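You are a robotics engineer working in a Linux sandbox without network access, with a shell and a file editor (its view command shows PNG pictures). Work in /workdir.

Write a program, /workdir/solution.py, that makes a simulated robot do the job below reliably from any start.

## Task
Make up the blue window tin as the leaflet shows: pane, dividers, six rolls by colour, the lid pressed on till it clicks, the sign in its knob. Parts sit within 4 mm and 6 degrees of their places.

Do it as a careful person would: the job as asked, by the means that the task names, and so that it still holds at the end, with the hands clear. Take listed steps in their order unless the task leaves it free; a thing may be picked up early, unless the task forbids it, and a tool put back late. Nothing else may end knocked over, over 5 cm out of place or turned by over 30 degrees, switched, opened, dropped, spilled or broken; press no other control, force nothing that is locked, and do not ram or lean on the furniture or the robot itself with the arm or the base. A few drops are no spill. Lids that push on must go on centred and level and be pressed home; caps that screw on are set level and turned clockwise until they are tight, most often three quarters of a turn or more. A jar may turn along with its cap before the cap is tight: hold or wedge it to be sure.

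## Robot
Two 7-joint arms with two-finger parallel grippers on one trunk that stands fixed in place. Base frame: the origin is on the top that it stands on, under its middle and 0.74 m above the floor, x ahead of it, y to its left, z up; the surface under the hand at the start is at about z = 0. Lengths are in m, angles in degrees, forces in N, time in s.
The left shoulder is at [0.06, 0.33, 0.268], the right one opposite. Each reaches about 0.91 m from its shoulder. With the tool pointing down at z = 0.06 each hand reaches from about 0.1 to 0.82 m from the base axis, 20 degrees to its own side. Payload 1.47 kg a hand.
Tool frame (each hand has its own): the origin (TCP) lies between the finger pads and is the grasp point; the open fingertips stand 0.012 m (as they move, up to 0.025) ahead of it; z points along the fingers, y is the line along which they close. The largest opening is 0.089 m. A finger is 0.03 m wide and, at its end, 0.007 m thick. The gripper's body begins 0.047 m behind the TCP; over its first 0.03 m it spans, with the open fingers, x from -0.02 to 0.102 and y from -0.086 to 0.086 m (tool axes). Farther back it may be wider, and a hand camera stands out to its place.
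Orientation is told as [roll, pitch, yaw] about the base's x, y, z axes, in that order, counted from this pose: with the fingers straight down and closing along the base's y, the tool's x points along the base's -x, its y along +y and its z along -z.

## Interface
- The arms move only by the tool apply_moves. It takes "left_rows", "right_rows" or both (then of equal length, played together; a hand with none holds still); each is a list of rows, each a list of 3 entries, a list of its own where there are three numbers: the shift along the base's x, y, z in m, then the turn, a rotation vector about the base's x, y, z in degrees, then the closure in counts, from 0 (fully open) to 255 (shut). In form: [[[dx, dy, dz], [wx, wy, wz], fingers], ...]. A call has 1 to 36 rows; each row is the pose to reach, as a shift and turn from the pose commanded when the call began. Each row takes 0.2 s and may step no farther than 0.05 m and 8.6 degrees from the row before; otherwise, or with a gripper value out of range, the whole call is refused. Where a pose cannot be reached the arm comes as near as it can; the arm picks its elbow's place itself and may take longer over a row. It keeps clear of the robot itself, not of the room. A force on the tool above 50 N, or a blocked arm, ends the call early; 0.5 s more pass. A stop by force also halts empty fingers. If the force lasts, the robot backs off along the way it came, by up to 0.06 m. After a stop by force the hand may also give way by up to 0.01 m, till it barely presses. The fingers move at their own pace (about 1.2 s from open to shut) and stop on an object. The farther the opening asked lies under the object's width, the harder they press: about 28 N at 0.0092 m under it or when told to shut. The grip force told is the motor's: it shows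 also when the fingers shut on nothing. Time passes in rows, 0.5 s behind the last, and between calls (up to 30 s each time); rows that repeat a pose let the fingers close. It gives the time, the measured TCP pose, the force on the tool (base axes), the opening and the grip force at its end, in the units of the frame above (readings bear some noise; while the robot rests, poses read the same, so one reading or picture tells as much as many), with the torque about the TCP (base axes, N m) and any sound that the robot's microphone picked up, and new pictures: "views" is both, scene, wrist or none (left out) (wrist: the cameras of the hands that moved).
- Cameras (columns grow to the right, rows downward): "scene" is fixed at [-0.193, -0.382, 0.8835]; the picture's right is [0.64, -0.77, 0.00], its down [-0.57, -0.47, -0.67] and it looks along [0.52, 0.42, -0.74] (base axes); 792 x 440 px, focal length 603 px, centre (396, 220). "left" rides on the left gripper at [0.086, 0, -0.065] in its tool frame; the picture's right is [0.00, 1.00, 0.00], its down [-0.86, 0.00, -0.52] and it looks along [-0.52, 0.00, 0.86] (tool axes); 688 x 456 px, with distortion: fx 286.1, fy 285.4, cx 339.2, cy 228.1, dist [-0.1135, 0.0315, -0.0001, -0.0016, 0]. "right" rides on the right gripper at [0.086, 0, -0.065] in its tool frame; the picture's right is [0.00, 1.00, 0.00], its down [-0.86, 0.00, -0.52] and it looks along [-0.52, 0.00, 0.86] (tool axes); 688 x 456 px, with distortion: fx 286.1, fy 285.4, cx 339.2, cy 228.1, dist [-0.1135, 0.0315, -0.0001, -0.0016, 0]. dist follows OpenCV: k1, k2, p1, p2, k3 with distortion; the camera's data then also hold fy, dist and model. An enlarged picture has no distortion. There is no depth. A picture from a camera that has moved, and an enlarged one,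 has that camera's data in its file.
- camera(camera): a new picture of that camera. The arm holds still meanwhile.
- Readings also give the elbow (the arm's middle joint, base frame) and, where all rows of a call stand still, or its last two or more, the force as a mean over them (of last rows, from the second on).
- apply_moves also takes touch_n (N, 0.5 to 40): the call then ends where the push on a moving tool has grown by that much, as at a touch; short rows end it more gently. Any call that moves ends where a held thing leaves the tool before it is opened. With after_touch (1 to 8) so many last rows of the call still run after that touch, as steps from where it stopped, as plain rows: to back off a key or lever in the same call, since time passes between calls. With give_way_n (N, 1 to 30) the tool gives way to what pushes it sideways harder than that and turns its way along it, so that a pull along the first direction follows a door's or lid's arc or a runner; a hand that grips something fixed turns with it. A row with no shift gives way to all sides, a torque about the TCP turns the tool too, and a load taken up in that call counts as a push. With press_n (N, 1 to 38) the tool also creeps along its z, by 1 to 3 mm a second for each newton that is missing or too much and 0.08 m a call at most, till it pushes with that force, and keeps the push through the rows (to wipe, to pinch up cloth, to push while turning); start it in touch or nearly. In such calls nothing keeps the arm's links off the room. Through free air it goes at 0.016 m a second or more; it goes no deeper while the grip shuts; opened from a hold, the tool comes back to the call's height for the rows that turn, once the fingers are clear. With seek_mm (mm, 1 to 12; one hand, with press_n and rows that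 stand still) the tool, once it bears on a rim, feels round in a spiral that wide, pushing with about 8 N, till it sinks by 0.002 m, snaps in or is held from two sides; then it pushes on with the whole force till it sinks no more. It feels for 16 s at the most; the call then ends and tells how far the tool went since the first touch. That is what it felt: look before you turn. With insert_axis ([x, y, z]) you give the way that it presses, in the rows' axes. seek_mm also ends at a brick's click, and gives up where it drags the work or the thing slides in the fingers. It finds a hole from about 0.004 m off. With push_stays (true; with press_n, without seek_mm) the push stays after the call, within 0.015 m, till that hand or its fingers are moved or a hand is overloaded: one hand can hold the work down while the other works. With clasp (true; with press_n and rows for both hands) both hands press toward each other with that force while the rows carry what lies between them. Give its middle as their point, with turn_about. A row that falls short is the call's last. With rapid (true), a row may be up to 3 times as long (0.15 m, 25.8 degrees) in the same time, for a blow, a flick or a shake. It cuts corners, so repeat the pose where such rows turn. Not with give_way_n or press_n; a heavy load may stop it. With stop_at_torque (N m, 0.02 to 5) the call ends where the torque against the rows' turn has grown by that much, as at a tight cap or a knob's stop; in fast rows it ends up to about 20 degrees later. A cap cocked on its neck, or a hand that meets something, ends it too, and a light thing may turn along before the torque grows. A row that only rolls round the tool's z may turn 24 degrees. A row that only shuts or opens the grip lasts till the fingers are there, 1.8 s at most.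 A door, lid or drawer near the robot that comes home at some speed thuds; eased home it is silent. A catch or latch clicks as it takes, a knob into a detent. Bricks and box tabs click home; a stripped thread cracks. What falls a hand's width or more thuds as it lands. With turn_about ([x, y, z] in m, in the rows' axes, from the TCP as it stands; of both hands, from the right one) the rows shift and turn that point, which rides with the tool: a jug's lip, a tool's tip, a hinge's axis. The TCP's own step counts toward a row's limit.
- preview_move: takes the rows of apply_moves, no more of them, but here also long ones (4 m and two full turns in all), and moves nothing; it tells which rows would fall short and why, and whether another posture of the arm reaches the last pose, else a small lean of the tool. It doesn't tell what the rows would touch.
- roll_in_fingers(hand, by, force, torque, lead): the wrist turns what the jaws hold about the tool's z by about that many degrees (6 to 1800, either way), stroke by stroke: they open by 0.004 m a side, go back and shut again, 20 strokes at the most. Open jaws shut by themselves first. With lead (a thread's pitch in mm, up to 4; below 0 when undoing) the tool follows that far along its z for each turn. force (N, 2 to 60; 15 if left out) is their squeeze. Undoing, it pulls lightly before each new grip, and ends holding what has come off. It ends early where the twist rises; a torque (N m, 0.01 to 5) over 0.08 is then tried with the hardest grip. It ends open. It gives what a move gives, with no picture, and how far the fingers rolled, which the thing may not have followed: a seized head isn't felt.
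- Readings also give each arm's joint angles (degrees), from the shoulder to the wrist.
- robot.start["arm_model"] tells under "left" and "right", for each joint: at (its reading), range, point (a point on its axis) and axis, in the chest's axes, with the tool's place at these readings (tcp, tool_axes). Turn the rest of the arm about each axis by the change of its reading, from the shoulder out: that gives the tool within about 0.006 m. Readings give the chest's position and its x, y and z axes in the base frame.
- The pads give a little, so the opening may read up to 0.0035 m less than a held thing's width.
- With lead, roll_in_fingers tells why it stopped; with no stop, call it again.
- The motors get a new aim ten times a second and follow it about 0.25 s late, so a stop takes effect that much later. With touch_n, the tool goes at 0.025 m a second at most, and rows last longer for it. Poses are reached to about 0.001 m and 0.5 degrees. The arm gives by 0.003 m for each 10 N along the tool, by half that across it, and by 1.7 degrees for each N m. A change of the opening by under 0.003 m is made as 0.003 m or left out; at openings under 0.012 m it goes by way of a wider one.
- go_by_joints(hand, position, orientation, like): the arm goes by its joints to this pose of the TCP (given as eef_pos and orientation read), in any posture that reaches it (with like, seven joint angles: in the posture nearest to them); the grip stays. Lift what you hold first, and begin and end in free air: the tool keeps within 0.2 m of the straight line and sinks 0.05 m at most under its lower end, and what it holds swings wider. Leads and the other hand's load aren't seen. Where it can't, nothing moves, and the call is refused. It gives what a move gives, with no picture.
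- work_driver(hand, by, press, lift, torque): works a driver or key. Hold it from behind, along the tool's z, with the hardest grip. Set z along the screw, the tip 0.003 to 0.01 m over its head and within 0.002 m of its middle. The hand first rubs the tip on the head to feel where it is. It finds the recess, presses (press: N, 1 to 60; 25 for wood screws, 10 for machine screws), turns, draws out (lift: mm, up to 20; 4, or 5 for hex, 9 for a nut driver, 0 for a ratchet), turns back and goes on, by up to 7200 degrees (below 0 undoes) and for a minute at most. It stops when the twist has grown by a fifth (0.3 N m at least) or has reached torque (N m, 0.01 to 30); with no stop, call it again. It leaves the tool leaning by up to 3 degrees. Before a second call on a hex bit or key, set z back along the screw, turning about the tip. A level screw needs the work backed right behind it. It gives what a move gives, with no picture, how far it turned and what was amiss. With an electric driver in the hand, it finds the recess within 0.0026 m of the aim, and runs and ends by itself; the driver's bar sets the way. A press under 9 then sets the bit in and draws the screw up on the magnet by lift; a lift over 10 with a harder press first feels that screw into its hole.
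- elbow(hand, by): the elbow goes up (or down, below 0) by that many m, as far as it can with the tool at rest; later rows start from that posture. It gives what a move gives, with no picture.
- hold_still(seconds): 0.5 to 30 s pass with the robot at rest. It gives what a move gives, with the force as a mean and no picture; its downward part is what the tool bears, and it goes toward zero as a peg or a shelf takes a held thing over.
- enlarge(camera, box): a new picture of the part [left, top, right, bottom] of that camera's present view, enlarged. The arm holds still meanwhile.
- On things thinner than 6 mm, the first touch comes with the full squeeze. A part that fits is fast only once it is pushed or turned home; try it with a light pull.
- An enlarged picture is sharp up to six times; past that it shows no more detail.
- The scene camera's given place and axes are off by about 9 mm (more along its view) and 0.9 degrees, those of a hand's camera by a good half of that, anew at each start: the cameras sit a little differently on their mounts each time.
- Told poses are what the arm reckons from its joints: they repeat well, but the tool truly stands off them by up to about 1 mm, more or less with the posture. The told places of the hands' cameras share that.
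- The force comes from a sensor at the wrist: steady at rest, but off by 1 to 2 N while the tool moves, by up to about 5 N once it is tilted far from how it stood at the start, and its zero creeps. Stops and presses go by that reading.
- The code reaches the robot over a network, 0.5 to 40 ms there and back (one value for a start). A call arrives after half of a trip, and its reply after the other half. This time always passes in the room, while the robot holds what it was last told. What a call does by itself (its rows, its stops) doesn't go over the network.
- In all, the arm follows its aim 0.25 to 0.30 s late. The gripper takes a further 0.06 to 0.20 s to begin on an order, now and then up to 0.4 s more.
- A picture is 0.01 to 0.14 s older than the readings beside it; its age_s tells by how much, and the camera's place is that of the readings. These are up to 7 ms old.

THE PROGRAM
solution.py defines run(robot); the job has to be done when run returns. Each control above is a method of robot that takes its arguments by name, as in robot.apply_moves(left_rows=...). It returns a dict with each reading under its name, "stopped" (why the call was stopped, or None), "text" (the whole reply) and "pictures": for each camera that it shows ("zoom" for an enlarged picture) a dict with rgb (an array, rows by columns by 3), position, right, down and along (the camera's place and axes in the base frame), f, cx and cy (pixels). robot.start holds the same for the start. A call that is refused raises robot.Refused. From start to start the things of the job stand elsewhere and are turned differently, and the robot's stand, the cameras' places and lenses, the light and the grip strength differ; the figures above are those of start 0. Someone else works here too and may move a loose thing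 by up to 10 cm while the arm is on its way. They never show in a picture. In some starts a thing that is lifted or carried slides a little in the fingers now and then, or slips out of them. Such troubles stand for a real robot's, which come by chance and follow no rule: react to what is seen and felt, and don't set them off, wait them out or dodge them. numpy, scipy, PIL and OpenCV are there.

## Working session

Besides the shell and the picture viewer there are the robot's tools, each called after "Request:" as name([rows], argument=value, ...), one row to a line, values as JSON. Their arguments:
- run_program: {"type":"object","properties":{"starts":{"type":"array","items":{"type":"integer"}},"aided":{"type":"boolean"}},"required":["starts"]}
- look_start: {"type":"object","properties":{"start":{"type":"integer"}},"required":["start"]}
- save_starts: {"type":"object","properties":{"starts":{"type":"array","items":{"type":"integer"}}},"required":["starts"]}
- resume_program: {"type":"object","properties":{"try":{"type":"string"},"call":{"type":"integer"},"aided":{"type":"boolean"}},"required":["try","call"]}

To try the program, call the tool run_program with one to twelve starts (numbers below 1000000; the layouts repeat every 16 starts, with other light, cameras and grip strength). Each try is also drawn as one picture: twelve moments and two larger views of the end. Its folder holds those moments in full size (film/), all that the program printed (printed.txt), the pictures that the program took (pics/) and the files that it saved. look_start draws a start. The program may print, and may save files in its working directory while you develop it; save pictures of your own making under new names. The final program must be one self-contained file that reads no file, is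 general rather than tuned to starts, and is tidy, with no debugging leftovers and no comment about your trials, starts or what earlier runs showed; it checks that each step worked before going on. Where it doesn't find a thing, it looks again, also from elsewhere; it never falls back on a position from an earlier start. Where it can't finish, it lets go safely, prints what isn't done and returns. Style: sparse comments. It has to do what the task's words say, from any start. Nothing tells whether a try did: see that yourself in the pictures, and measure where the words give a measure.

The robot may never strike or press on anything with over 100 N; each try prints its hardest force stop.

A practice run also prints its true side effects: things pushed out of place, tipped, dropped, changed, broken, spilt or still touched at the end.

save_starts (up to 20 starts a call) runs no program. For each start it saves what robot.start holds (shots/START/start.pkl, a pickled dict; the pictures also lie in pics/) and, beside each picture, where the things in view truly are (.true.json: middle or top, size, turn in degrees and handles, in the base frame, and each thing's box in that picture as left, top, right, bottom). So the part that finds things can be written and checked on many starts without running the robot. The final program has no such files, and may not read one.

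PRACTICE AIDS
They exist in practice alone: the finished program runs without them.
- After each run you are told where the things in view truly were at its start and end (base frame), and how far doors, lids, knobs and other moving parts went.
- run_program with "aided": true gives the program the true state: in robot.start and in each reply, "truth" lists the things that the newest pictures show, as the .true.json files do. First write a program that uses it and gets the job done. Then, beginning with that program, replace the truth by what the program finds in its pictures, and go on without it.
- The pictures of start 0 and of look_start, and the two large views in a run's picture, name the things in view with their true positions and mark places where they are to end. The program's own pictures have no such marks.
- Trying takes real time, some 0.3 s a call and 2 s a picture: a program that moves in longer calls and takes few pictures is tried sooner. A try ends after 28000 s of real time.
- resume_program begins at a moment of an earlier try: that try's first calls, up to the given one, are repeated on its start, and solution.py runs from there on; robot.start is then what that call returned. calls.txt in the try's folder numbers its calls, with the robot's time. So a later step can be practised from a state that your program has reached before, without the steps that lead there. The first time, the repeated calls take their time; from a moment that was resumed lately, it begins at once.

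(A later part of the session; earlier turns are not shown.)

```bash
cd /workdir && ls -la && cat proto2.py
```

```text
total 104
drwxr-xr-x  7 agent agent  4096 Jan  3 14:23 .
drwxr-xr-x 22 root  root   4096 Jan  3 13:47 ..
-rw-r--r--  1 agent agent   176 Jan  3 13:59 cal1.npy
-rw-r--r--  1 agent agent   813 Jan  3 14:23 dev.py
-rw-r--r--  1 agent agent   224 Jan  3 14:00 fit1.npy
-rw-r--r--  1 agent agent  1712 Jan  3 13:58 geo.py
-rw-r--r--  1 agent agent  3103 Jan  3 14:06 lib0.py
-rw-r--r--  1 agent agent   496 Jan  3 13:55 mont.py
drwxr-xr-x  2 agent agent  4096 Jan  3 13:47 pics
-rw-r--r--  1 agent agent  7435 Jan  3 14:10 proto.py
-rw-r--r--  1 agent agent 11213 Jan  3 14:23 proto2.py
drwxr-xr-x 13 agent agent  4096 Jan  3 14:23 runs
drwxr-xr-x 18 agent agent  4096 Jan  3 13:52 shots
-rw-r--r--  1 agent agent 11213 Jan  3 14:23 solution.py
drwxr-xr-x  3 agent agent  4096 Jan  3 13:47 start0
-rw-r--r--  1 agent agent  1636 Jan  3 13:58 t1.py
-rw-r--r--  1 agent agent  2233 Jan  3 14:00 t2.py
-rw-r--r--  1 agent agent  2027 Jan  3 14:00 t3.py
-rw-r--r--  1 agent agent  1187 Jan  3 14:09 t4.py
drwxr-xr-x  2 agent agent  4096 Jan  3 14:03 v
import numpy as np, pickle, cv2
from scipy.spatial.transform import Rotation as Rot
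R0=np.diag([-1.,1,-1]); UP=np.array([0,0,1.])
def ori(r,p,y): return Rot.from_euler('xyz',[r,p,y],degrees=True).as_matrix()@R0
def rz(a): return Rot.from_euler('z',a,degrees=True).as_matrix()
def counts(w): return float(np.clip(255*(1-w/0.089),0,255))
class Kin:
    def __init__(s,robot,side):
        m=robot.start['arm_model'][side]; c=np.array(robot.start['chest position'])
        s.q0=np.radians(m['at']); s.pt=np.array(m['point'])+c; s.ax=np.array(m['axis']); s.ax/=np.linalg.norm(s.ax,axis=1)[:,None]
        s.tcp=np.array(m['tcp'])+c; s.Rt=np.array(m['tool_axes']).T; s.lim=np.radians(m['range'])
    def fk(s,q):
        R=np.eye(3); t=np.zeros(3); pts=[]; axs=[]
        for i in range(7):
            pts.append(R@s.pt[i]+t); axs.append(R@s.ax[i])
            Ri=Rot.from_rotvec(s.ax[i]*(q[i]-s.q0[i])).as_matrix()
            t=t+R@(s.pt[i]-Ri@s.pt[i]); R=R@Ri
        return R@s.tcp+t,R@s.Rt,np.array(pts),np.array(axs)
    def ik(s,p,R,q):
        q=q.copy(); free=[0,1,3,4,5,6]
        for _ in range(60):
            P,Q,pts,axs=s.fk(q); e=np.r_[p-P,Rot.from_matrix(R@Q.T).as_rotvec()*0.3]
            if np.linalg.norm(e)<1e-5: break
            J=np.c_[np.cross(axs,P-pts),axs*0.3].T[:,free]
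            d=np.linalg.solve(J.T@J+1e-5*np.eye(6),J.T@e); q[free]+=d*min(1,0.4/abs(d).max())
        return q
class Arm:
    def __init__(s,robot,side):
        s.robot,s.side,s.g=robot,side,0; s.up(robot.start); s.K=Kin(robot,side); s.sg=1 if side=='right' else -1
    def up(s,r,tag=None):
        k=s.side; s.r=r; s.p=np.array(r[k+'_eef_pos']); s.R=ori(*r[k+'_orientation']); s.w=r[k+'_width']; s.F=np.array(r[k+'_wrist_force'])
        if tag:
            extra=[l for l in r['text'].split('\n') if not l.startswith(('left','right','chest','clock'))]
            print(' ',k[0],tag,'t',r['clock'],s.p,r[k+'_orientation'],'w',s.w,r[k+'_gripper_force'],'F',s.F,r[k+'_torque'],extra or '')
        return r
    def az(s,p): return np.degrees(np.arctan2(p[1]+0.33*s.sg,p[0]-0.06))
    def best(s,p,yaws): return min(yaws,key=lambda y:abs(180-(y-s.az(p))%360))
    def travel(s,p,R,j3=0):
        e=Rot.from_matrix(R@R0).as_euler('xyz',degrees=True); az=s.az(p)
        q=s.K.ik(np.array(p),R,np.radians([s.sg*az-j3,-20,j3,130,0,75,s.sg*(180-(e[2]-az)%360)]))
        return s.up(s.robot.go_by_joints(hand=s.side,position=list(map(float,p)),orientation=e.tolist(),like=np.degrees(q).tolist()),'travel')
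    def move(s,p,R=None,step=0.03,tag='move',**kw):
        R=s.R if R is None else R
        d=np.array(p)-s.p; w=Rot.from_matrix(R@s.R.T).as_rotvec(degrees=True)
        n=int(min(36,max(1,np.ceil(np.linalg.norm(d)/step),np.ceil(np.linalg.norm(w)/8))))
        rows=[[(d*(i+1)/n).tolist(),(w*(i+1)/n).tolist(),s.g] for i in range(n)]
        return s.up(s.robot.apply_moves(**{s.side+'_rows':rows},**kw),tag)
    def settle(s,p,R):
        for i in range(3):
            s.move(p,R,tag=None)
            e=s.p-p; a=Rot.from_matrix(s.R@R.T).as_rotvec(degrees=True); print('    settle',(e*1000).round(1),a.round(2))
            if np.linalg.norm(e)<0.0004 and abs(a).max()<0.2: break
    def grip(s,w):
        s.g=counts(w); return s.up(s.robot.apply_moves(**{s.side+'_rows':[[[0,0,0],[0,0,0],s.g]]*3}),'grip %g'%w)
import pickle, numpy as np
class Spy:
    """Counts calls and records each picture's camera data, hand poses and truth."""
    def __init__(s,robot):
        s._r,s.n,s.log,s.start,s.Refused,s.last,s.tag=robot,0,[],robot.start,robot.Refused,robot.start,''
    def __getattr__(s,name):
        f=getattr(s._r,name)
        def call(**kw):
            s.n+=1; r=f(**kw)
            if 'left_eef_pos' in r: s.last=r
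            for k,p in r.get('pictures',{}).items():
                s.log.append(dict({a:b for a,b in p.items() if a!='rgb'},file='%03d_%s.png'%(s.n,k),side=kw.get('camera',k),tag=s.tag,truth=r.get('truth'),
                  state={a:b for a,b in s.last.items() if a.startswith(('left','right'))}))
            return r
        return call
    def save(s): pickle.dump(s.log,open('meta.pkl','wb'))
CAM=np.array([0.086,0,-0.065]); AX=np.array([-0.518,0,0.8554])
def run(robot):
    robot=Spy(robot)
    try: job(robot)
    finally: robot.save()
def job(robot):
    L=Arm(robot,'left'); Rr=Arm(robot,'right'); known={}
    def note(ts):
        for n in set(t['name'] for t in ts):
            new=[t for t in ts if t['name']==n]; old=known.get(n,[])
            known[n]=new+[o for o in old if all(np.linalg.norm(np.subtract(o['centre'],t['centre']))>0.15 for t in new)][:max(0,len(old)-len(new))]
    note(robot.start['truth'])
    def pic(a,tag,P=None,z=1):
        robot.tag=tag
        if P is None: r=robot.camera(camera=a.side)
        else:
            v=a.R.T@(np.array(P)-a.p)-CAM; x,y=v[1]/(v@AX),(v@[-0.8554,0,-0.518])/(v@AX); k=1-0.1135*(x*x+y*y)+0.0315*(x*x+y*y)**2
            w,h=344/z,228/z; u=min(max(339+286*x*k,w),688-w); v=min(max(228+286*y*k,h),456-h)
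            r=robot.enlarge(camera=a.side,box=[int(u-w),int(v-h),int(u+w),int(v+h)])
        note(r.get('truth',[])); return r.get('truth',[])
    def near(ts,name,p):
        ts=[t for t in ts if t['name']==name]
        return min(ts,key=lambda t:np.linalg.norm(np.array(t['centre'])-p)) if ts else None
    def held(a,name,tag,z=1,at=0.03):
        t=near(pic(a,tag+' '+name,None if z==1 else a.p+a.R[:,2]*at,z),name,a.p)
        if t: print('  HELD',tag,name,(a.R.T@(np.array(t['centre'])-a.p)*1000).round(0),t['yaw'],t['tilt'],t['centre'],t['foot_top_z'])
        return t
    def tin():
        t=known['blue window tin'][0]; Rz=rz(t['yaw']); return np.array(t['centre'])*[1,1,0]-Rz@[0,0.0015,0],Rz,t['yaw']
    def lookat(a,P,d,y):
        R=ori(0,0,y); a.travel(np.array(P)-R@AX*d-R@CAM,R)
    def park(a): a.travel([0.36,-0.3*a.sg,0.33],ori(0,0,180))
    def plate(name,c,at,turn,off,foot):
      for k in range(3):
        t=near(known[name],name,c); c=np.array(t['centre']); print('==',name,t['centre'],t['yaw'],t['tilt']); h=t['size'][2]
        if t['tilt']>10: return
        y=L.best(c,[t['yaw'],t['yaw']+180]); g=c+rz(y)@[off,0,0]+UP*(h/2+0.005)
        L.travel(g+UP*0.12,ori(0,0,y)); t=near(pic(L,'over '+name,c,2),name,c) or t
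        if np.linalg.norm(t['centre']-c)>0.003: print('  MOVED',t); continue
        L.grip(0.022); L.move(g+UP*0.02,ori(0,0,y),tag=None)
        L.move(g,ori(0,0,y),touch_n=5); L.grip(0); robot.tag='gripped '+name
        L.move(g*[1,1,0]+UP*0.23,tag='lift'); held(L,name,'lifted')
        if L.w<0.001: print('  DROPPED'); L.move(g*[1,1,0]+UP*0.23); continue
        tc,Rz,ty=tin(); y=L.best(tc,[ty+turn,ty+turn+180]); g=tc+Rz@at+rz(y)@[off,0,0]+UP*(foot+h+0.005)
        L.travel(g*[1,1,0]+UP*0.24,ori(0,0,y))
        top=0.11 if foot<0.05 else foot+0.035
        L.move(g+UP*(top-foot),ori(0,0,y)); t=held(L,name,'hover')
        if L.w<0.001: print('  DROPPED'); L.move(g*[1,1,0]+UP*0.26); c=np.array(t['centre']) if t else c; continue
        L.move(g-UP*0.003,ori(0,0,y),step=0.006,touch_n=6,tag='insert'); print('  short by',L.p[2]-g[2])
        L.grip(0.016); L.move(L.p*[1,1,0]+UP*0.24,tag=None); print('  PLACED',near(pic(L,'placed '+name),name,g)); return
    for a,vs in ((Rr,[(0.40,-0.33,100),(0.45,-0.2,180),(0.38,-0.18,270)]),(L,[(0.36,0.18,90),(0.45,0.2,180),(0.36,0.33,260)])):
        if a is Rr: park(L)
        for x,y,yaw in vs: a.travel([x,y,0.36],ori(0,0,yaw)); pic(a,'survey')
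        tc,Rz,ty=tin(); az=a.az(tc)
        for dy,d in ((305,0.3),(220,0.36),(140,0.26),(60,0.33)): lookat(a,tc+UP*0.06,d,az+dy); pic(a,'tin',tc+UP*0.06,1.7)
        park(a)
    C=lambda n:[np.array(t['centre']) for t in known[n]]
    shorts=C('short divider'); rolls={c:C(c+' cracker roll') for c in ('white','pink','green')}
    plate('window pane',C('window pane')[0],[0,-0.0709,0],0,0,0.004)
    plate('long divider',C('long divider')[0],[0,0.0041,0],0,0,0.004)
    for c,x in zip(shorts,(-0.036,0.036)): plate('short divider',c,[x,0.0041,0],90,0.032,0.004)
    park(L)
    def roll(name,c,cell):
      for k in range(4):
        t=near(known[name],name,c); c=np.array(t['centre']); print('==',name,t['centre'],t['yaw'],t['tilt']); a=Rr
        lying=t['tilt']>45
        y=a.best(c,[t['yaw']+90,t['yaw']+270]) if lying else 135; g=c+UP*(0.003 if lying else 0.045)
        a.travel(g*[1,1,0]+UP*0.22,ori(0,0,y)); t=near(pic(a,'over '+name,c,2),name,c) or t
        if np.linalg.norm(t['centre']-c)>0.003: print('  MOVED',t); continue
        a.grip(0.066); a.move(g+UP*0.05,ori(0,0,y),tag=None); a.move(g,touch_n=5); a.grip(0.04)
        a.move(g*[1,1,0]+UP*0.23,tag='lift'); t2=held(a,name,'lifted')
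        if a.w<0.043: print('  DROPPED'); a.move(g*[1,1,0]+UP*0.23); continue
        if lying:
            H=np.array([0.35,0,0.3]); u=np.array([0,1,1])/2**.5
            R=ori(0,-45,90) if abs((y-t['yaw']-90+180)%360-180)<90 else ori(0,45,270)
            a.travel(H-R[:,2]*0.003,R); held(a,name,'offer')
            if a.w<0.043: print('  DROPPED'); park(a); continue
            a=L; a.grip(0.07); a.travel(H+u*0.15,ori(0,-45,270)); pic(a,'offer '+name)
            a.move(H+u*0.075); a.move(H+u*0.045,touch_n=5); a.grip(0.04); Rr.grip(0.07); Rr.move(Rr.p-R[:,2]*0.08); park(Rr); held(a,name,'taken')
        tc,Rz,ty=tin(); y=a.best(tc,[ty,ty+180]); g=tc+Rz@[*cell,0.004+0.094]
        a.travel(g*[1,1,0]+UP*0.24,ori(0,0,y)); t=held(a,name,'hover')
        if a.w<0.043: print('  DROPPED'); c=np.array(t['centre']) if t else c; (a is L) and park(L); continue
        a.move(g+UP*0.11,ori(0,0,y),tag=None); a.move(g-UP*0.003,ori(0,0,y),step=0.006,touch_n=4,tag='insert'); print('  short by',a.p[2]-g[2])
        a.grip(0.055); a.move(a.p*[1,1,0]+UP*0.24,tag=None); t=near(pic(a,'placed '+name),name,g); tc,Rz,ty=tin()
        if t: print('  PLACED',(Rz.T@(t['centre']-tc)*1000).round(0),t['tilt'],tc,ty)
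        if a is L: park(L)
        return
    for col,x in (('white',-0.072),('pink',0),('green',0.072)):
        for c,yy in zip(rolls[col],(0.039,-0.032)): roll(col+' cracker roll',c,(x,yy))
    name='blue tin lid'
    for k in range(3):
        t=known[name][0]; print('== lid',t); c=np.array(t['centre']); y=Rr.best(c,[t['yaw'],t['yaw']+180])
        Rr.travel(c+UP*0.18,ori(0,0,y)); t=near(pic(Rr,'over lid'),name,c) or t
        if np.linalg.norm(t['centre']-c)>0.003: print('  MOVED',t); continue
        g=c+UP*0.029
        Rr.grip(0.045); Rr.move(g+UP*0.04,ori(0,0,y)); Rr.move(g,touch_n=5); Rr.grip(0); Rr.move(g*[1,1,0]+UP*0.2,tag='lift'); held(Rr,name,'lifted')
        if Rr.w<0.01: print('  DROPPED'); continue
        c,Rz,ty=tin(); y=Rr.best(c,[ty,ty+180]); g=c+UP*0.137
        Rr.travel(g*[1,1,0]+UP*0.2,ori(0,0,y)); held(Rr,name,'hover')
        if Rr.w<0.01: print('  DROPPED'); continue
        Rr.move(g+UP*0.035,ori(0,0,y)); Rr.move(g-UP*0.01,ori(0,0,y),step=0.003,touch_n=4,tag='lid')
        for f in (25,38):
            Rr.up(robot.apply_moves(right_rows=[[[0,0,0],[0,0,0],Rr.g]]*8,press_n=f),'press %d'%f)
        Rr.grip(0.045); Rr.move(Rr.p*[1,1,0]+UP*0.25,tag=None); print('  PLACED',near(pic(Rr,'placed lid'),name,g)); break
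    park(Rr)
    plate('yellow sign',C('yellow sign')[0],[0,0,0],0,0,0.1235)
    park(L)
```

```bash
cd /workdir && cat geo.py lib0.py dev.py mont.py t2.py; ls runs runs/010_start12 runs/010_start12/pics | head -150
```

```text
import numpy as np, cv2, pickle
from scipy.spatial.transform import Rotation as Rot
from scipy.optimize import least_squares
OFF=0.5
def pose(p,c=None):
    R=np.array([p['right'],p['down'],p['along']],float).T
    U,_,Vt=np.linalg.svd(R); R=U@Vt; C=np.array(p['position'],float)
    if c is not None: C=C+R@c[:3]; R=R@Rot.from_rotvec(c[3:6]).as_matrix()
    return C,R
def proj(p,P,c=None):
    C,R=pose(p,c); v=(np.asarray(P,float)-C)@R
    x,y=v[...,0]/v[...,2],v[...,1]/v[...,2]
    if 'dist' in p:
        k1,k2,p1,p2,k3=p['dist']; r2=x*x+y*y; k=1+k1*r2+k2*r2**2+k3*r2**3
        x,y=x*k+2*p1*x*y+p2*(r2+2*x*x),y*k+p1*(r2+2*y*y)+2*p2*x*y
    return np.stack([p['cx']+p['f']*x-OFF,p['cy']+p.get('fy',p['f'])*y-OFF],-1)
def rays(p,uv,c=None):
    uv=np.asarray(uv,float).reshape(-1,2)+OFF
    K=np.array([[p['f'],0,p['cx']],[0,p.get('fy',p['f']),p['cy']],[0,0,1]])
    n=cv2.undistortPointsIter(uv[:,None],K,np.array(p.get('dist',np.zeros(5)),float),None,None,(3,30,1e-9))[:,0]
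    C,R=pose(p,c); d=np.c_[n,np.ones(len(n))]@R.T
    return C,d/np.linalg.norm(d,axis=1)[:,None]
def onz(p,uv,z,c=None):
    C,d=rays(p,uv,c); return C+d*((z-C[2])/d[:,2])[:,None]
def tri(obs,c=None):
    A=np.zeros((3,3));b=np.zeros(3)
    for p,uv in obs:
        C,d=rays(p,uv,c); M=np.eye(3)-np.outer(d[0],d[0]); A+=M;b+=M@C
    return np.linalg.solve(A,b)
def ortho(p,c,z,x0,x1,y0,y1,res):
    xs=np.arange(x0,x1,res); ys=np.arange(y0,y1,res)
    X,Y=np.meshgrid(xs,ys); P=np.stack([X,Y,np.full_like(X,z)],-1)
    uv=proj(p,P,c).astype(np.float32)
    C,R=pose(p,c); v=(P-C)@R; bad=(v[...,2]<0.02)|(np.hypot(v[...,0],v[...,1])>1.7*v[...,2]); uv[bad]=-10
    return cv2.remap(p['rgb'],uv[...,0],uv[...,1],cv2.INTER_LINEAR),uv
import numpy as np, pickle, cv2
from scipy.spatial.transform import Rotation as Rot
R0=np.diag([-1.,1,-1])
def ori(r,p,y): return Rot.from_euler('xyz',[r,p,y],degrees=True).as_matrix()@R0
class Arm:
    def __init__(s,robot,side):
        s.robot,s.side,s.g=robot,side,0; s.up(robot.start)
    def up(s,r):
        s.r=r; s.p=np.array(r[s.side+'_eef_pos']); s.R=ori(*r[s.side+'_orientation'])
    def move(s,p,R=None,g=None,step=0.04,**kw):
        R=s.R if R is None else R
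        if g is not None: s.g=g
        d=np.array(p)-s.p; w=Rot.from_matrix(R@s.R.T).as_rotvec(degrees=True)
        n=int(max(1,np.ceil(np.linalg.norm(d)/step),np.ceil(np.linalg.norm(w)/8)))
        rows=[[(d*(i+1)/n).tolist(),(w*(i+1)/n).tolist(),s.g] for i in range(n)]
        r=s.robot.apply_moves(**{s.side+'_rows':rows},**kw); s.up(r)
        print(s.side,'->',np.round(p,4),'at',s.p,r[s.side+'_orientation'],r['stopped'])
        return r
def T(robot,name): return [t for t in robot.start['truth'] if t['name']==name]
LOG=[]
CAM=np.array([0.086,0,-0.065]); AX=np.array([-0.518,0,0.8554])
def aim(a,P,d,R):
    a.move(np.array(P)-R@AX*d-R@CAM,R)
    a.up(a.robot.hold_still(seconds=0.5))
def snap(a,tag=''):
    p=a.robot.camera(camera=a.side)['pictures'][a.side]
    LOG.append(dict(p,tp=a.p.copy(),tR=a.R.copy(),side=a.side,tag=tag)); return p
def proj(p,P):
    v=np.array(P)-p['position']; x,y=v@p['right']/(v@p['along']),v@p['down']/(v@p['along'])
    r2=x*x+y*y; k=1+p['dist'][0]*r2+p['dist'][1]*r2*r2
    return p['cx']+p['f']*x*k,p['cy']+p['f']*y*k
def zoom(a,p,P,z=6,tag=''):
    u,v=proj(p,P); w,h=344/z,228/z
    u=min(max(u,w),688-w); v=min(max(v,h),456-h)
    q=a.robot.enlarge(camera=a.side,box=[int(u-w),int(v-h),int(u+w),int(v+h)])['pictures']['zoom']
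    LOG.append(dict(q,tp=a.p.copy(),tR=a.R.copy(),side=a.side,tag=tag,box=[int(u-w),int(v-h),int(u+w),int(v+h)])); return q
def frame(t):
    c=np.array(t['centre']); c[2]=0; Rz=Rot.from_euler('z',t['yaw'],degrees=True).as_matrix()
    return lambda x,y,z: c+Rz@np.array([x,y,z])
class Kin:
    def __init__(s,robot,side):
        m=robot.start['arm_model'][side]; c=np.array(robot.start['chest position'])
        s.q0=np.radians(m['at']); s.pt=np.array(m['point'])+c; s.ax=np.array(m['axis']); s.ax/=np.linalg.norm(s.ax,axis=1)[:,None]
        s.tcp=np.array(m['tcp'])+c; s.Rt=np.array(m['tool_axes']).T; s.lim=np.radians(m['range'])
    def fk(s,q):
        R=np.eye(3); t=np.zeros(3); pts=[]; axs=[]
        for i in range(7):
            pts.append(R@s.pt[i]+t); axs.append(R@s.ax[i])
            Ri=Rot.from_rotvec(s.ax[i]*(q[i]-s.q0[i])).as_matrix()
            t=t+R@(s.pt[i]-Ri@s.pt[i]); R=R@Ri
        return R@s.tcp+t,R@s.Rt,np.array(pts),np.array(axs)
    def ik(s,p,R,q):
        q=q.copy(); free=[0,1,3,4,5,6]
        for _ in range(60):
            P,Q,pts,axs=s.fk(q); e=np.r_[p-P,Rot.from_matrix(R@Q.T).as_rotvec()*0.3]
            if np.linalg.norm(e)<1e-5: break
            J=np.c_[np.cross(axs,P-pts),axs*0.3].T[:,free]
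            d=np.linalg.solve(J.T@J+1e-5*np.eye(6),J.T@e); q[free]+=d*min(1,0.4/abs(d).max())
        return q
import pickle, numpy as np
class Spy:
    """Counts calls and records each picture's camera data, hand poses and truth."""
    def __init__(s,robot):
        s._r,s.n,s.log,s.start,s.Refused,s.last,s.tag=robot,0,[],robot.start,robot.Refused,robot.start,''
    def __getattr__(s,name):
        f=getattr(s._r,name)
        def call(**kw):
            s.n+=1; r=f(**kw)
            if 'left_eef_pos' in r: s.last=r
            for k,p in r.get('pictures',{}).items():
                s.log.append(dict({a:b for a,b in p.items() if a!='rgb'},file='%03d_%s.png'%(s.n,k),side=kw.get('camera',k),tag=s.tag,truth=r.get('truth'),
                  state={a:b for a,b in s.last.items() if a.startswith(('left','right'))}))
            return r
        return call
    def save(s): pickle.dump(s.log,open('meta.pkl','wb'))
import sys
from PIL import Image
# usage: mont.py out cols scale rot files...
out,cols,sc,rot=sys.argv[1],int(sys.argv[2]),float(sys.argv[3]),int(sys.argv[4]); fs=sys.argv[5:]
ims=[Image.open(f).convert('RGB').rotate(rot) for f in fs]
w=int(max(i.width for i in ims)*sc);h=int(max(i.height for i in ims)*sc)
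W=Image.new('RGB',(w*cols,h*((len(ims)+cols-1)//cols)))
for k,i in enumerate(ims): W.paste(i.resize((int(i.width*sc),int(i.height*sc)),Image.LANCZOS),((k%cols)*w,(k//cols)*h))
W.save(out)
from geo import *
from PIL import Image
L=pickle.load(open('runs/005_start1/log.pkl','rb'))
c=np.load('cal1.npy')
def blue(p):
    a=cv2.GaussianBlur(p['rgb'].astype(np.float32),(0,0),0.7); return (a[...,2]-a[...,0])/(a.sum(-1)+30)
def W(t,P):
    return np.asarray(P)@Rot.from_euler('z',t[2]).as_matrix().T+[t[0],t[1],0]
def segs(a,b,H=0.09):
    return [((-a,b,H),(a,b,H),(0,1,0)),((a,-b,H),(a,b,H),(1,0,0)),((-a,-b,H),(-a,b,H),(-1,0,0)),((-a,-b,H),(-0.08,-b,H),(0,-1,0)),((a,-b,H),(0.08,-b,H),(0,-1,0))]
x=np.r_[c,0.2644,0.0135,np.radians(14),0.1115,0.0765,0.09]
for it,w in enumerate([0.004,0.002,0.0012]):
    obs=[]
    for k,p in enumerate(L):
        B=blue(p); C,_=pose(p,x[:6])
        for si,(A,Bb,n) in enumerate(segs(*x[9:12])):
            s=np.linspace(0.05,0.95,30 if si<3 else 6)[:,None]; P=W(x[6:9],np.array(A)*(1-s)+np.array(Bb)*s); N=Rot.from_euler('z',x[8]).apply(n)
            v=C-P; ok=(v@N)/v[:,2]<(-0.27 if si<3 else -0.02)
            o=np.linspace(-w,w,41); uv=proj(p,P[:,None]+o[None,:,None]*N,x[:6]).astype(np.float32)
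            ok&=(uv[...,0].min(1)>2)&(uv[...,0].max(1)<685)&(uv[...,1].min(1)>2)&(uv[...,1].max(1)<453)
            pr=cv2.remap(B,uv[...,0],uv[...,1],cv2.INTER_LINEAR)
            for i in np.where(ok)[0]:
                hi,lo=pr[i,:5].mean(),pr[i,-5:].mean()
                if hi-lo<0.12 or lo>0: continue
                g=np.maximum(-np.diff(pr[i]),0)**2; m=(g*(o[1:]+o[:-1])/2).sum()/g.sum()
                obs.append((k,si,s[i,0],proj(p,P[i]+m*N,x[:6])))
    G={}
    for k,si,s,uv in obs: G.setdefault((k,si),[]).append(uv)
    def res(x,split=False):
        out={}
        S=segs(*x[9:12])
        for (k,si),uv in G.items():
            Q=onz(L[k],np.array(uv),x[11],x[:6]); N=Rot.from_euler('z',x[8]).apply(S[si][2])
            out[k,si]=(Q-W(x[6:9],S[si][0]))@N*1000
        return out if split else np.r_[np.concatenate(list(out.values())),(x[11]-0.09)*1e7,(x[9]-0.1114)*1e7]
    r=least_squares(res,x,loss='soft_l1',f_scale=0.2,x_scale=1e-3); x=r.x
    print(x[:3]*1000,np.degrees(x[3:6]),x[6:8],np.degrees(x[8]),x[9:],np.median(abs(r.fun)))
#(x,True).items(): print(k,int(L[k[0]]['f']),len(v),np.median(v).round(2),v.std().round(2),end=' | ')
np.save('fit1.npy',x)
runs:
002_start1
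003_start1
004_start1
005_start1
006_start0
007_start9
008_start0
009_start2
010_start0
010_start12
010_start7

runs/010_start12:
calls.txt
film
film.png
meta.pkl
pics
printed.txt
solution.py

runs/010_start12/pics:
000_left.json
000_left.png
000_right.json
000_right.png
000_scene.json
000_scene.png
004_right.json
004_right.png
006_right.json
006_right.png
008_right.json
008_right.png
011_zoom.json
011_zoom.png
013_zoom.json
013_zoom.png
015_zoom.json
015_zoom.png
018_zoom.json
018_zoom.png
021_left.json
021_left.png
024_left.json
024_left.png
026_left.json
026_left.png
028_zoom.json
028_zoom.png
031_zoom.json
031_zoom.png
033_zoom.json
033_zoom.png
035_zoom.json
035_zoom.png
039_zoom.json
039_zoom.png
046_left.json
046_left.png
050_left.json
050_left.png
055_left.json
055_left.png
058_zoom.json
058_zoom.png
065_left.json
065_left.png
069_left.json
069_left.png
074_left.json
074_left.png
077_zoom.json
077_zoom.png
084_left.json
084_left.png
088_left.json
088_left.png
093_left.json
093_left.png
095_zoom.json
095_zoom.png
102_left.json
102_left.png
106_left.json
106_left.png
111_left.json
111_left.png
114_zoom.json
114_zoom.png
121_right.json
121_right.png
124_right.json
124_right.png
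130_right.json
130_right.png
132_zoom.json
132_zoom.png
139_right.json
139_right.png
141_right.json
141_right.png
145_left.json
145_left.png
153_left.json
153_left.png
155_left.json
155_left.png
161_left.json
161_left.png
164_zoom.json
164_zoom.png
171_right.json
171_right.png
173_right.json
173_right.png
176_left.json
176_left.png
184_left.json
184_left.png
186_left.json
186_left.png
192_left.json
192_left.png
195_zoom.json
195_zoom.png
202_right.json
202_right.png
204_right.json
204_right.png
210_right.json
210_right.png
212_zoom.json
212_zoom.png
218_right.json
218_right.png
220_right.json
220_right.png
226_right.json
226_right.png
228_zoom.json
228_zoom.png
234_right.json
234_right.png
237_right.json
237_right.png
242_right.json
242_right.png
244_right.json
```

```bash
cd /workdir && python3 -c "
import pickle
m=pickle.load(open('runs/010_start12/meta.pkl','rb'))
for e in m: print(e['file'],e['side'],e['tag'])
" | tr '\n' ';'; echo; grep -E "PLACED|short by|==|HELD|DROP" runs/010_start12/printed.txt | cut -c1-230; cd runs/010_start12/pics; python3 ../../../mont.py ../../../v/a.png 3 0.75 0 000_scene.png 000_left.png 000_right.png 004_right.png 006_right.png 008_right.png 021_left.png 024_left.png 026_left.png
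```

```text
003_right.png right survey;005_right.png right survey;007_right.png right survey;009_zoom.png right tin;011_zoom.png right tin;013_zoom.png right tin;015_zoom.png right tin;018_left.png left survey;020_left.png left survey;022_left.png left survey;024_zoom.png left tin;026_zoom.png left tin;028_zoom.png left tin;030_zoom.png left tin;033_zoom.png left over window pane;039_left.png left lifted window pane;042_left.png left hover window pane;046_left.png left placed window pane;048_zoom.png left over long divider;054_left.png left lifted long divider;057_left.png left hover long divider;061_left.png left placed long divider;063_zoom.png left over short divider;069_left.png left lifted short divider;072_left.png left hover short divider;076_left.png left placed short divider;078_zoom.png left over short divider;084_left.png left lifted short divider;087_left.png left hover short divider;091_left.png left placed short divider;094_zoom.png right over white cracker roll;100_right.png right lifted white cracker roll;102_right.png right hover white cracker roll;107_right.png right placed white cracker roll;109_zoom.png right over white cracker roll;115_right.png right lifted white cracker roll;117_right.png right offer white cracker roll;120_left.png left offer white cracker roll;127_left.png left taken white cracker roll;129_left.png left hover white cracker roll;134_left.png left placed white cracker roll;137_zoom.png right over pink cracker roll;143_right.png right lifted pink cracker roll;145_right.png right offer pink cracker roll;148_left.png left offer pink cracker roll;155_left.png left taken pink cracker roll;157_left.png left hover pink cracker roll;162_left.png left placed pink cracker roll;165_zoom.png right over pink cracker roll;171_right.png right lifted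 pink cracker roll;173_right.png right hover pink cracker roll;178_right.png right placed pink cracker roll;180_zoom.png right over green cracker roll;186_right.png right lifted green cracker roll;188_right.png right hover green cracker roll;193_right.png right placed green cracker roll;195_zoom.png right over green cracker roll;201_right.png right lifted green cracker roll;203_right.png right hover green cracker roll;208_right.png right placed green cracker roll;210_right.png right over lid;216_right.png right lifted blue tin lid;218_right.png right hover blue tin lid;225_right.png right placed lid;228_zoom.png left over yellow sign;234_left.png left lifted yellow sign;237_left.png left hover yellow sign;241_left.png left placed yellow sign;
== window pane [0.413, 0.335, 0.05] -86.0 0
  HELD lifted window pane [-0.  1. 46.] -86.0 0 [0.412, 0.335, 0.184] [0.142, 0.226]
  HELD hover window pane [-1. -0. 46.] -14.0 0 [0.29, 0.087, 0.153] [0.11, 0.195]
  short by -0.0006000000000000172
  PLACED {'name': 'window pane', 'centre': [0.29, 0.086, 0.046], 'size': [0.17, 0.003, 0.084], 'yaw': -14.0, 'tilt': 0, 'foot_top_z': [0.004, 0.088]}
== long divider [0.363, 0.332, 0.036] -86.0 0
  HELD lifted long divider [ 0. -0. 34.] -86.0 0 [0.363, 0.332, 0.196] [0.168, 0.224]
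  HELD hover long divider [-1. -0. 34.] -14.0 0 [0.272, 0.013, 0.137] [0.109, 0.165]
  short by 0.0002999999999999947
  PLACED {'name': 'long divider', 'centre': [0.272, 0.013, 0.032], 'size': [0.214, 0.003, 0.056], 'yaw': -14.0, 'tilt': 0, 'foot_top_z': [0.004, 0.06]}
== short divider [0.265, 0.296, 0.036] -86.0 0
  HELD lifted short divider [33. -0. 33.] -86.0 0 [0.265, 0.295, 0.197] [0.169, 0.225]
  HELD hover short divider [32.  1. 33.] -104.0 0 [0.307, 0.003, 0.139] [0.11, 0.167]
  short by -0.00020000000000000573
  PLACED {'name': 'short divider', 'centre': [0.307, 0.004, 0.032], 'size': [0.136, 0.003, 0.056], 'yaw': -104.0, 'tilt': 0, 'foot_top_z': [0.004, 0.06]}
== short divider [0.31, 0.359, 0.036] -86.0 0
  HELD lifted short divider [31. -1. 37.] -86.0 3 [0.31, 0.358, 0.194] [0.163, 0.226]
  HELD hover short divider [31.  0. 36.] 76.0 3 [0.237, 0.023, 0.134] [0.102, 0.166]
  short by 0.006099999999999994
  PLACED {'name': 'short divider', 'centre': [0.238, 0.022, 0.032], 'size': [0.136, 0.003, 0.056], 'yaw': 76.0, 'tilt': 0, 'foot_top_z': [0.004, 0.06]}
== white cracker roll [0.403, -0.309, 0.057] -168.0 0
  HELD lifted white cracker roll [-0. -1. 45.] -168.0 0 [0.403, -0.309, 0.185] [0.136, 0.234]
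  HELD hover white cracker roll [-1. -0. 45.] -138.0 0 [0.334, -0.04, 0.195] [0.145, 0.244]
  short by 0.007099999999999995
  PLACED [-72.  38.  53.] 0 [0.27238823 0.01344889 0.        ] 165.0
== white cracker roll [0.524, -0.447, 0.025] 2.0 90
  HELD lifted white cracker roll [-0.  0.  3.] 2.0 90 [0.523, -0.446, 0.227] [0.192, 0.262]
  HELD offer white cracker roll [-1.  1.  3.] 25.0 134 [0.35, 0.001, 0.3] [0.241, 0.359]
  HELD taken white cracker roll [ 1. -0. 45.] 25.0 135 [0.35, 0.001, 0.3] [0.241, 0.359]
  HELD hover white cracker roll [-0. -0. 45.] -71.0 180 [0.35, 0.026, 0.195] [0.146, 0.245]
  short by 0.0023999999999999994
  PLACED [-70. -30.  53.] 180 [0.27336288 0.01545544 0.        ] 166.0
== pink cracker roll [0.431, -0.476, 0.025] -2.0 90
  HELD lifted pink cracker roll [-1. -1.  3.] -2.0 90 [0.431, -0.475, 0.228] [0.193, 0.263]
  HELD offer pink cracker roll [1. 1. 8.] 47.0 135 [0.349, 0.003, 0.295] [0.236, 0.354]
  HELD taken pink cracker roll [ 4. -1. 48.] 47.0 135 [0.349, 0.002, 0.295] [0.235, 0.354]
  HELD hover pink cracker roll [ 5. -0. 51.] -48.0 178 [0.269, -0.024, 0.189] [0.139, 0.239]
  short by 0.0076999999999999985
  PLACED [-5. 37. 53.] 180 [0.27336288 0.01445544 0.        ] 166.0
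== pink cracker roll [0.491, -0.141, 0.057] 100.0 0
  HELD lifted pink cracker roll [ 0. -0. 44.] 100.0 0 [0.491, -0.141, 0.186] [0.137, 0.235]
  HELD hover pink cracker roll [ 0. -0. 45.] 131.0 0 [0.282, 0.046, 0.195] [0.146, 0.244]
  short by -0.0003999999999999976
  PLACED [ -0. -31.  53.] 0 [0.27436288 0.01745544 0.        ] 166.0
== green cracker roll [0.413, -0.198, 0.057] -137.0 0
  HELD lifted green cracker roll [-1. -1. 45.] -137.0 0 [0.412, -0.197, 0.184] [0.135, 0.233]
  HELD hover green cracker roll [-1.  0. 45.] -106.0 0 [0.194, -0.003, 0.195] [0.146, 0.244]
  short by 0.007300000000000001
  PLACED [71. 38. 53.] 0 [0.27233743 0.01546156 0.        ] 167.0
== green cracker roll [0.522, -0.221, 0.057] 59.0 0
  HELD lifted green cracker roll [ 0. -0. 44.] 58.0 0 [0.522, -0.222, 0.186] [0.136, 0.235]
  HELD hover green cracker roll [ 0. -0. 44.] 91.0 0 [0.21, 0.063, 0.196] [0.146, 0.245]
  short by 0.005199999999999996
  PLACED [ 72. -32.  53.] 0 [0.27236288 0.01545544 0.        ] 166.0
== lid {'name': 'blue tin lid', 'centre': [0.239, -0.245, 0.036], 'size': [0.23, 0.16, 0.059], 'yaw': 104.0, 'tilt': 3, 'foot_top_z': [0.0, 0.073]}
  HELD lifted blue tin lid [-0.  1. 27.] 104.0 1 [0.238, -0.246, 0.171] [0.139, 0.202]
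  HELD hover blue tin lid [-0. -0. 28.] -14.0 1 [0.272, 0.016, 0.172] [0.14, 0.203]
  PLACED {'name': 'blue tin lid', 'centre': [0.273, 0.017, 0.108], 'size': [0.23, 0.16, 0.059], 'yaw': -14.0, 'tilt': 0, 'foot_top_z': [0.078, 0.137]}
== yellow sign [0.212, 0.322, 0.036] -86.0 0
  HELD lifted yellow sign [-0.  0. 44.] -86.0 1 [0.212, 0.321, 0.187] [0.159, 0.214]
  HELD hover yellow sign [-1.  1. 44.] -14.0 0 [0.273, 0.017, 0.175] [0.148, 0.203]
  short by 0.01100000000000001
  PLACED {'name': 'yellow sign', 'centre': [0.273, 0.017, 0.151], 'size': [0.07, 0.003, 0.055], 'yaw': -14.0, 'tilt': 0, 'foot_top_z': [0.123, 0.178]}
```

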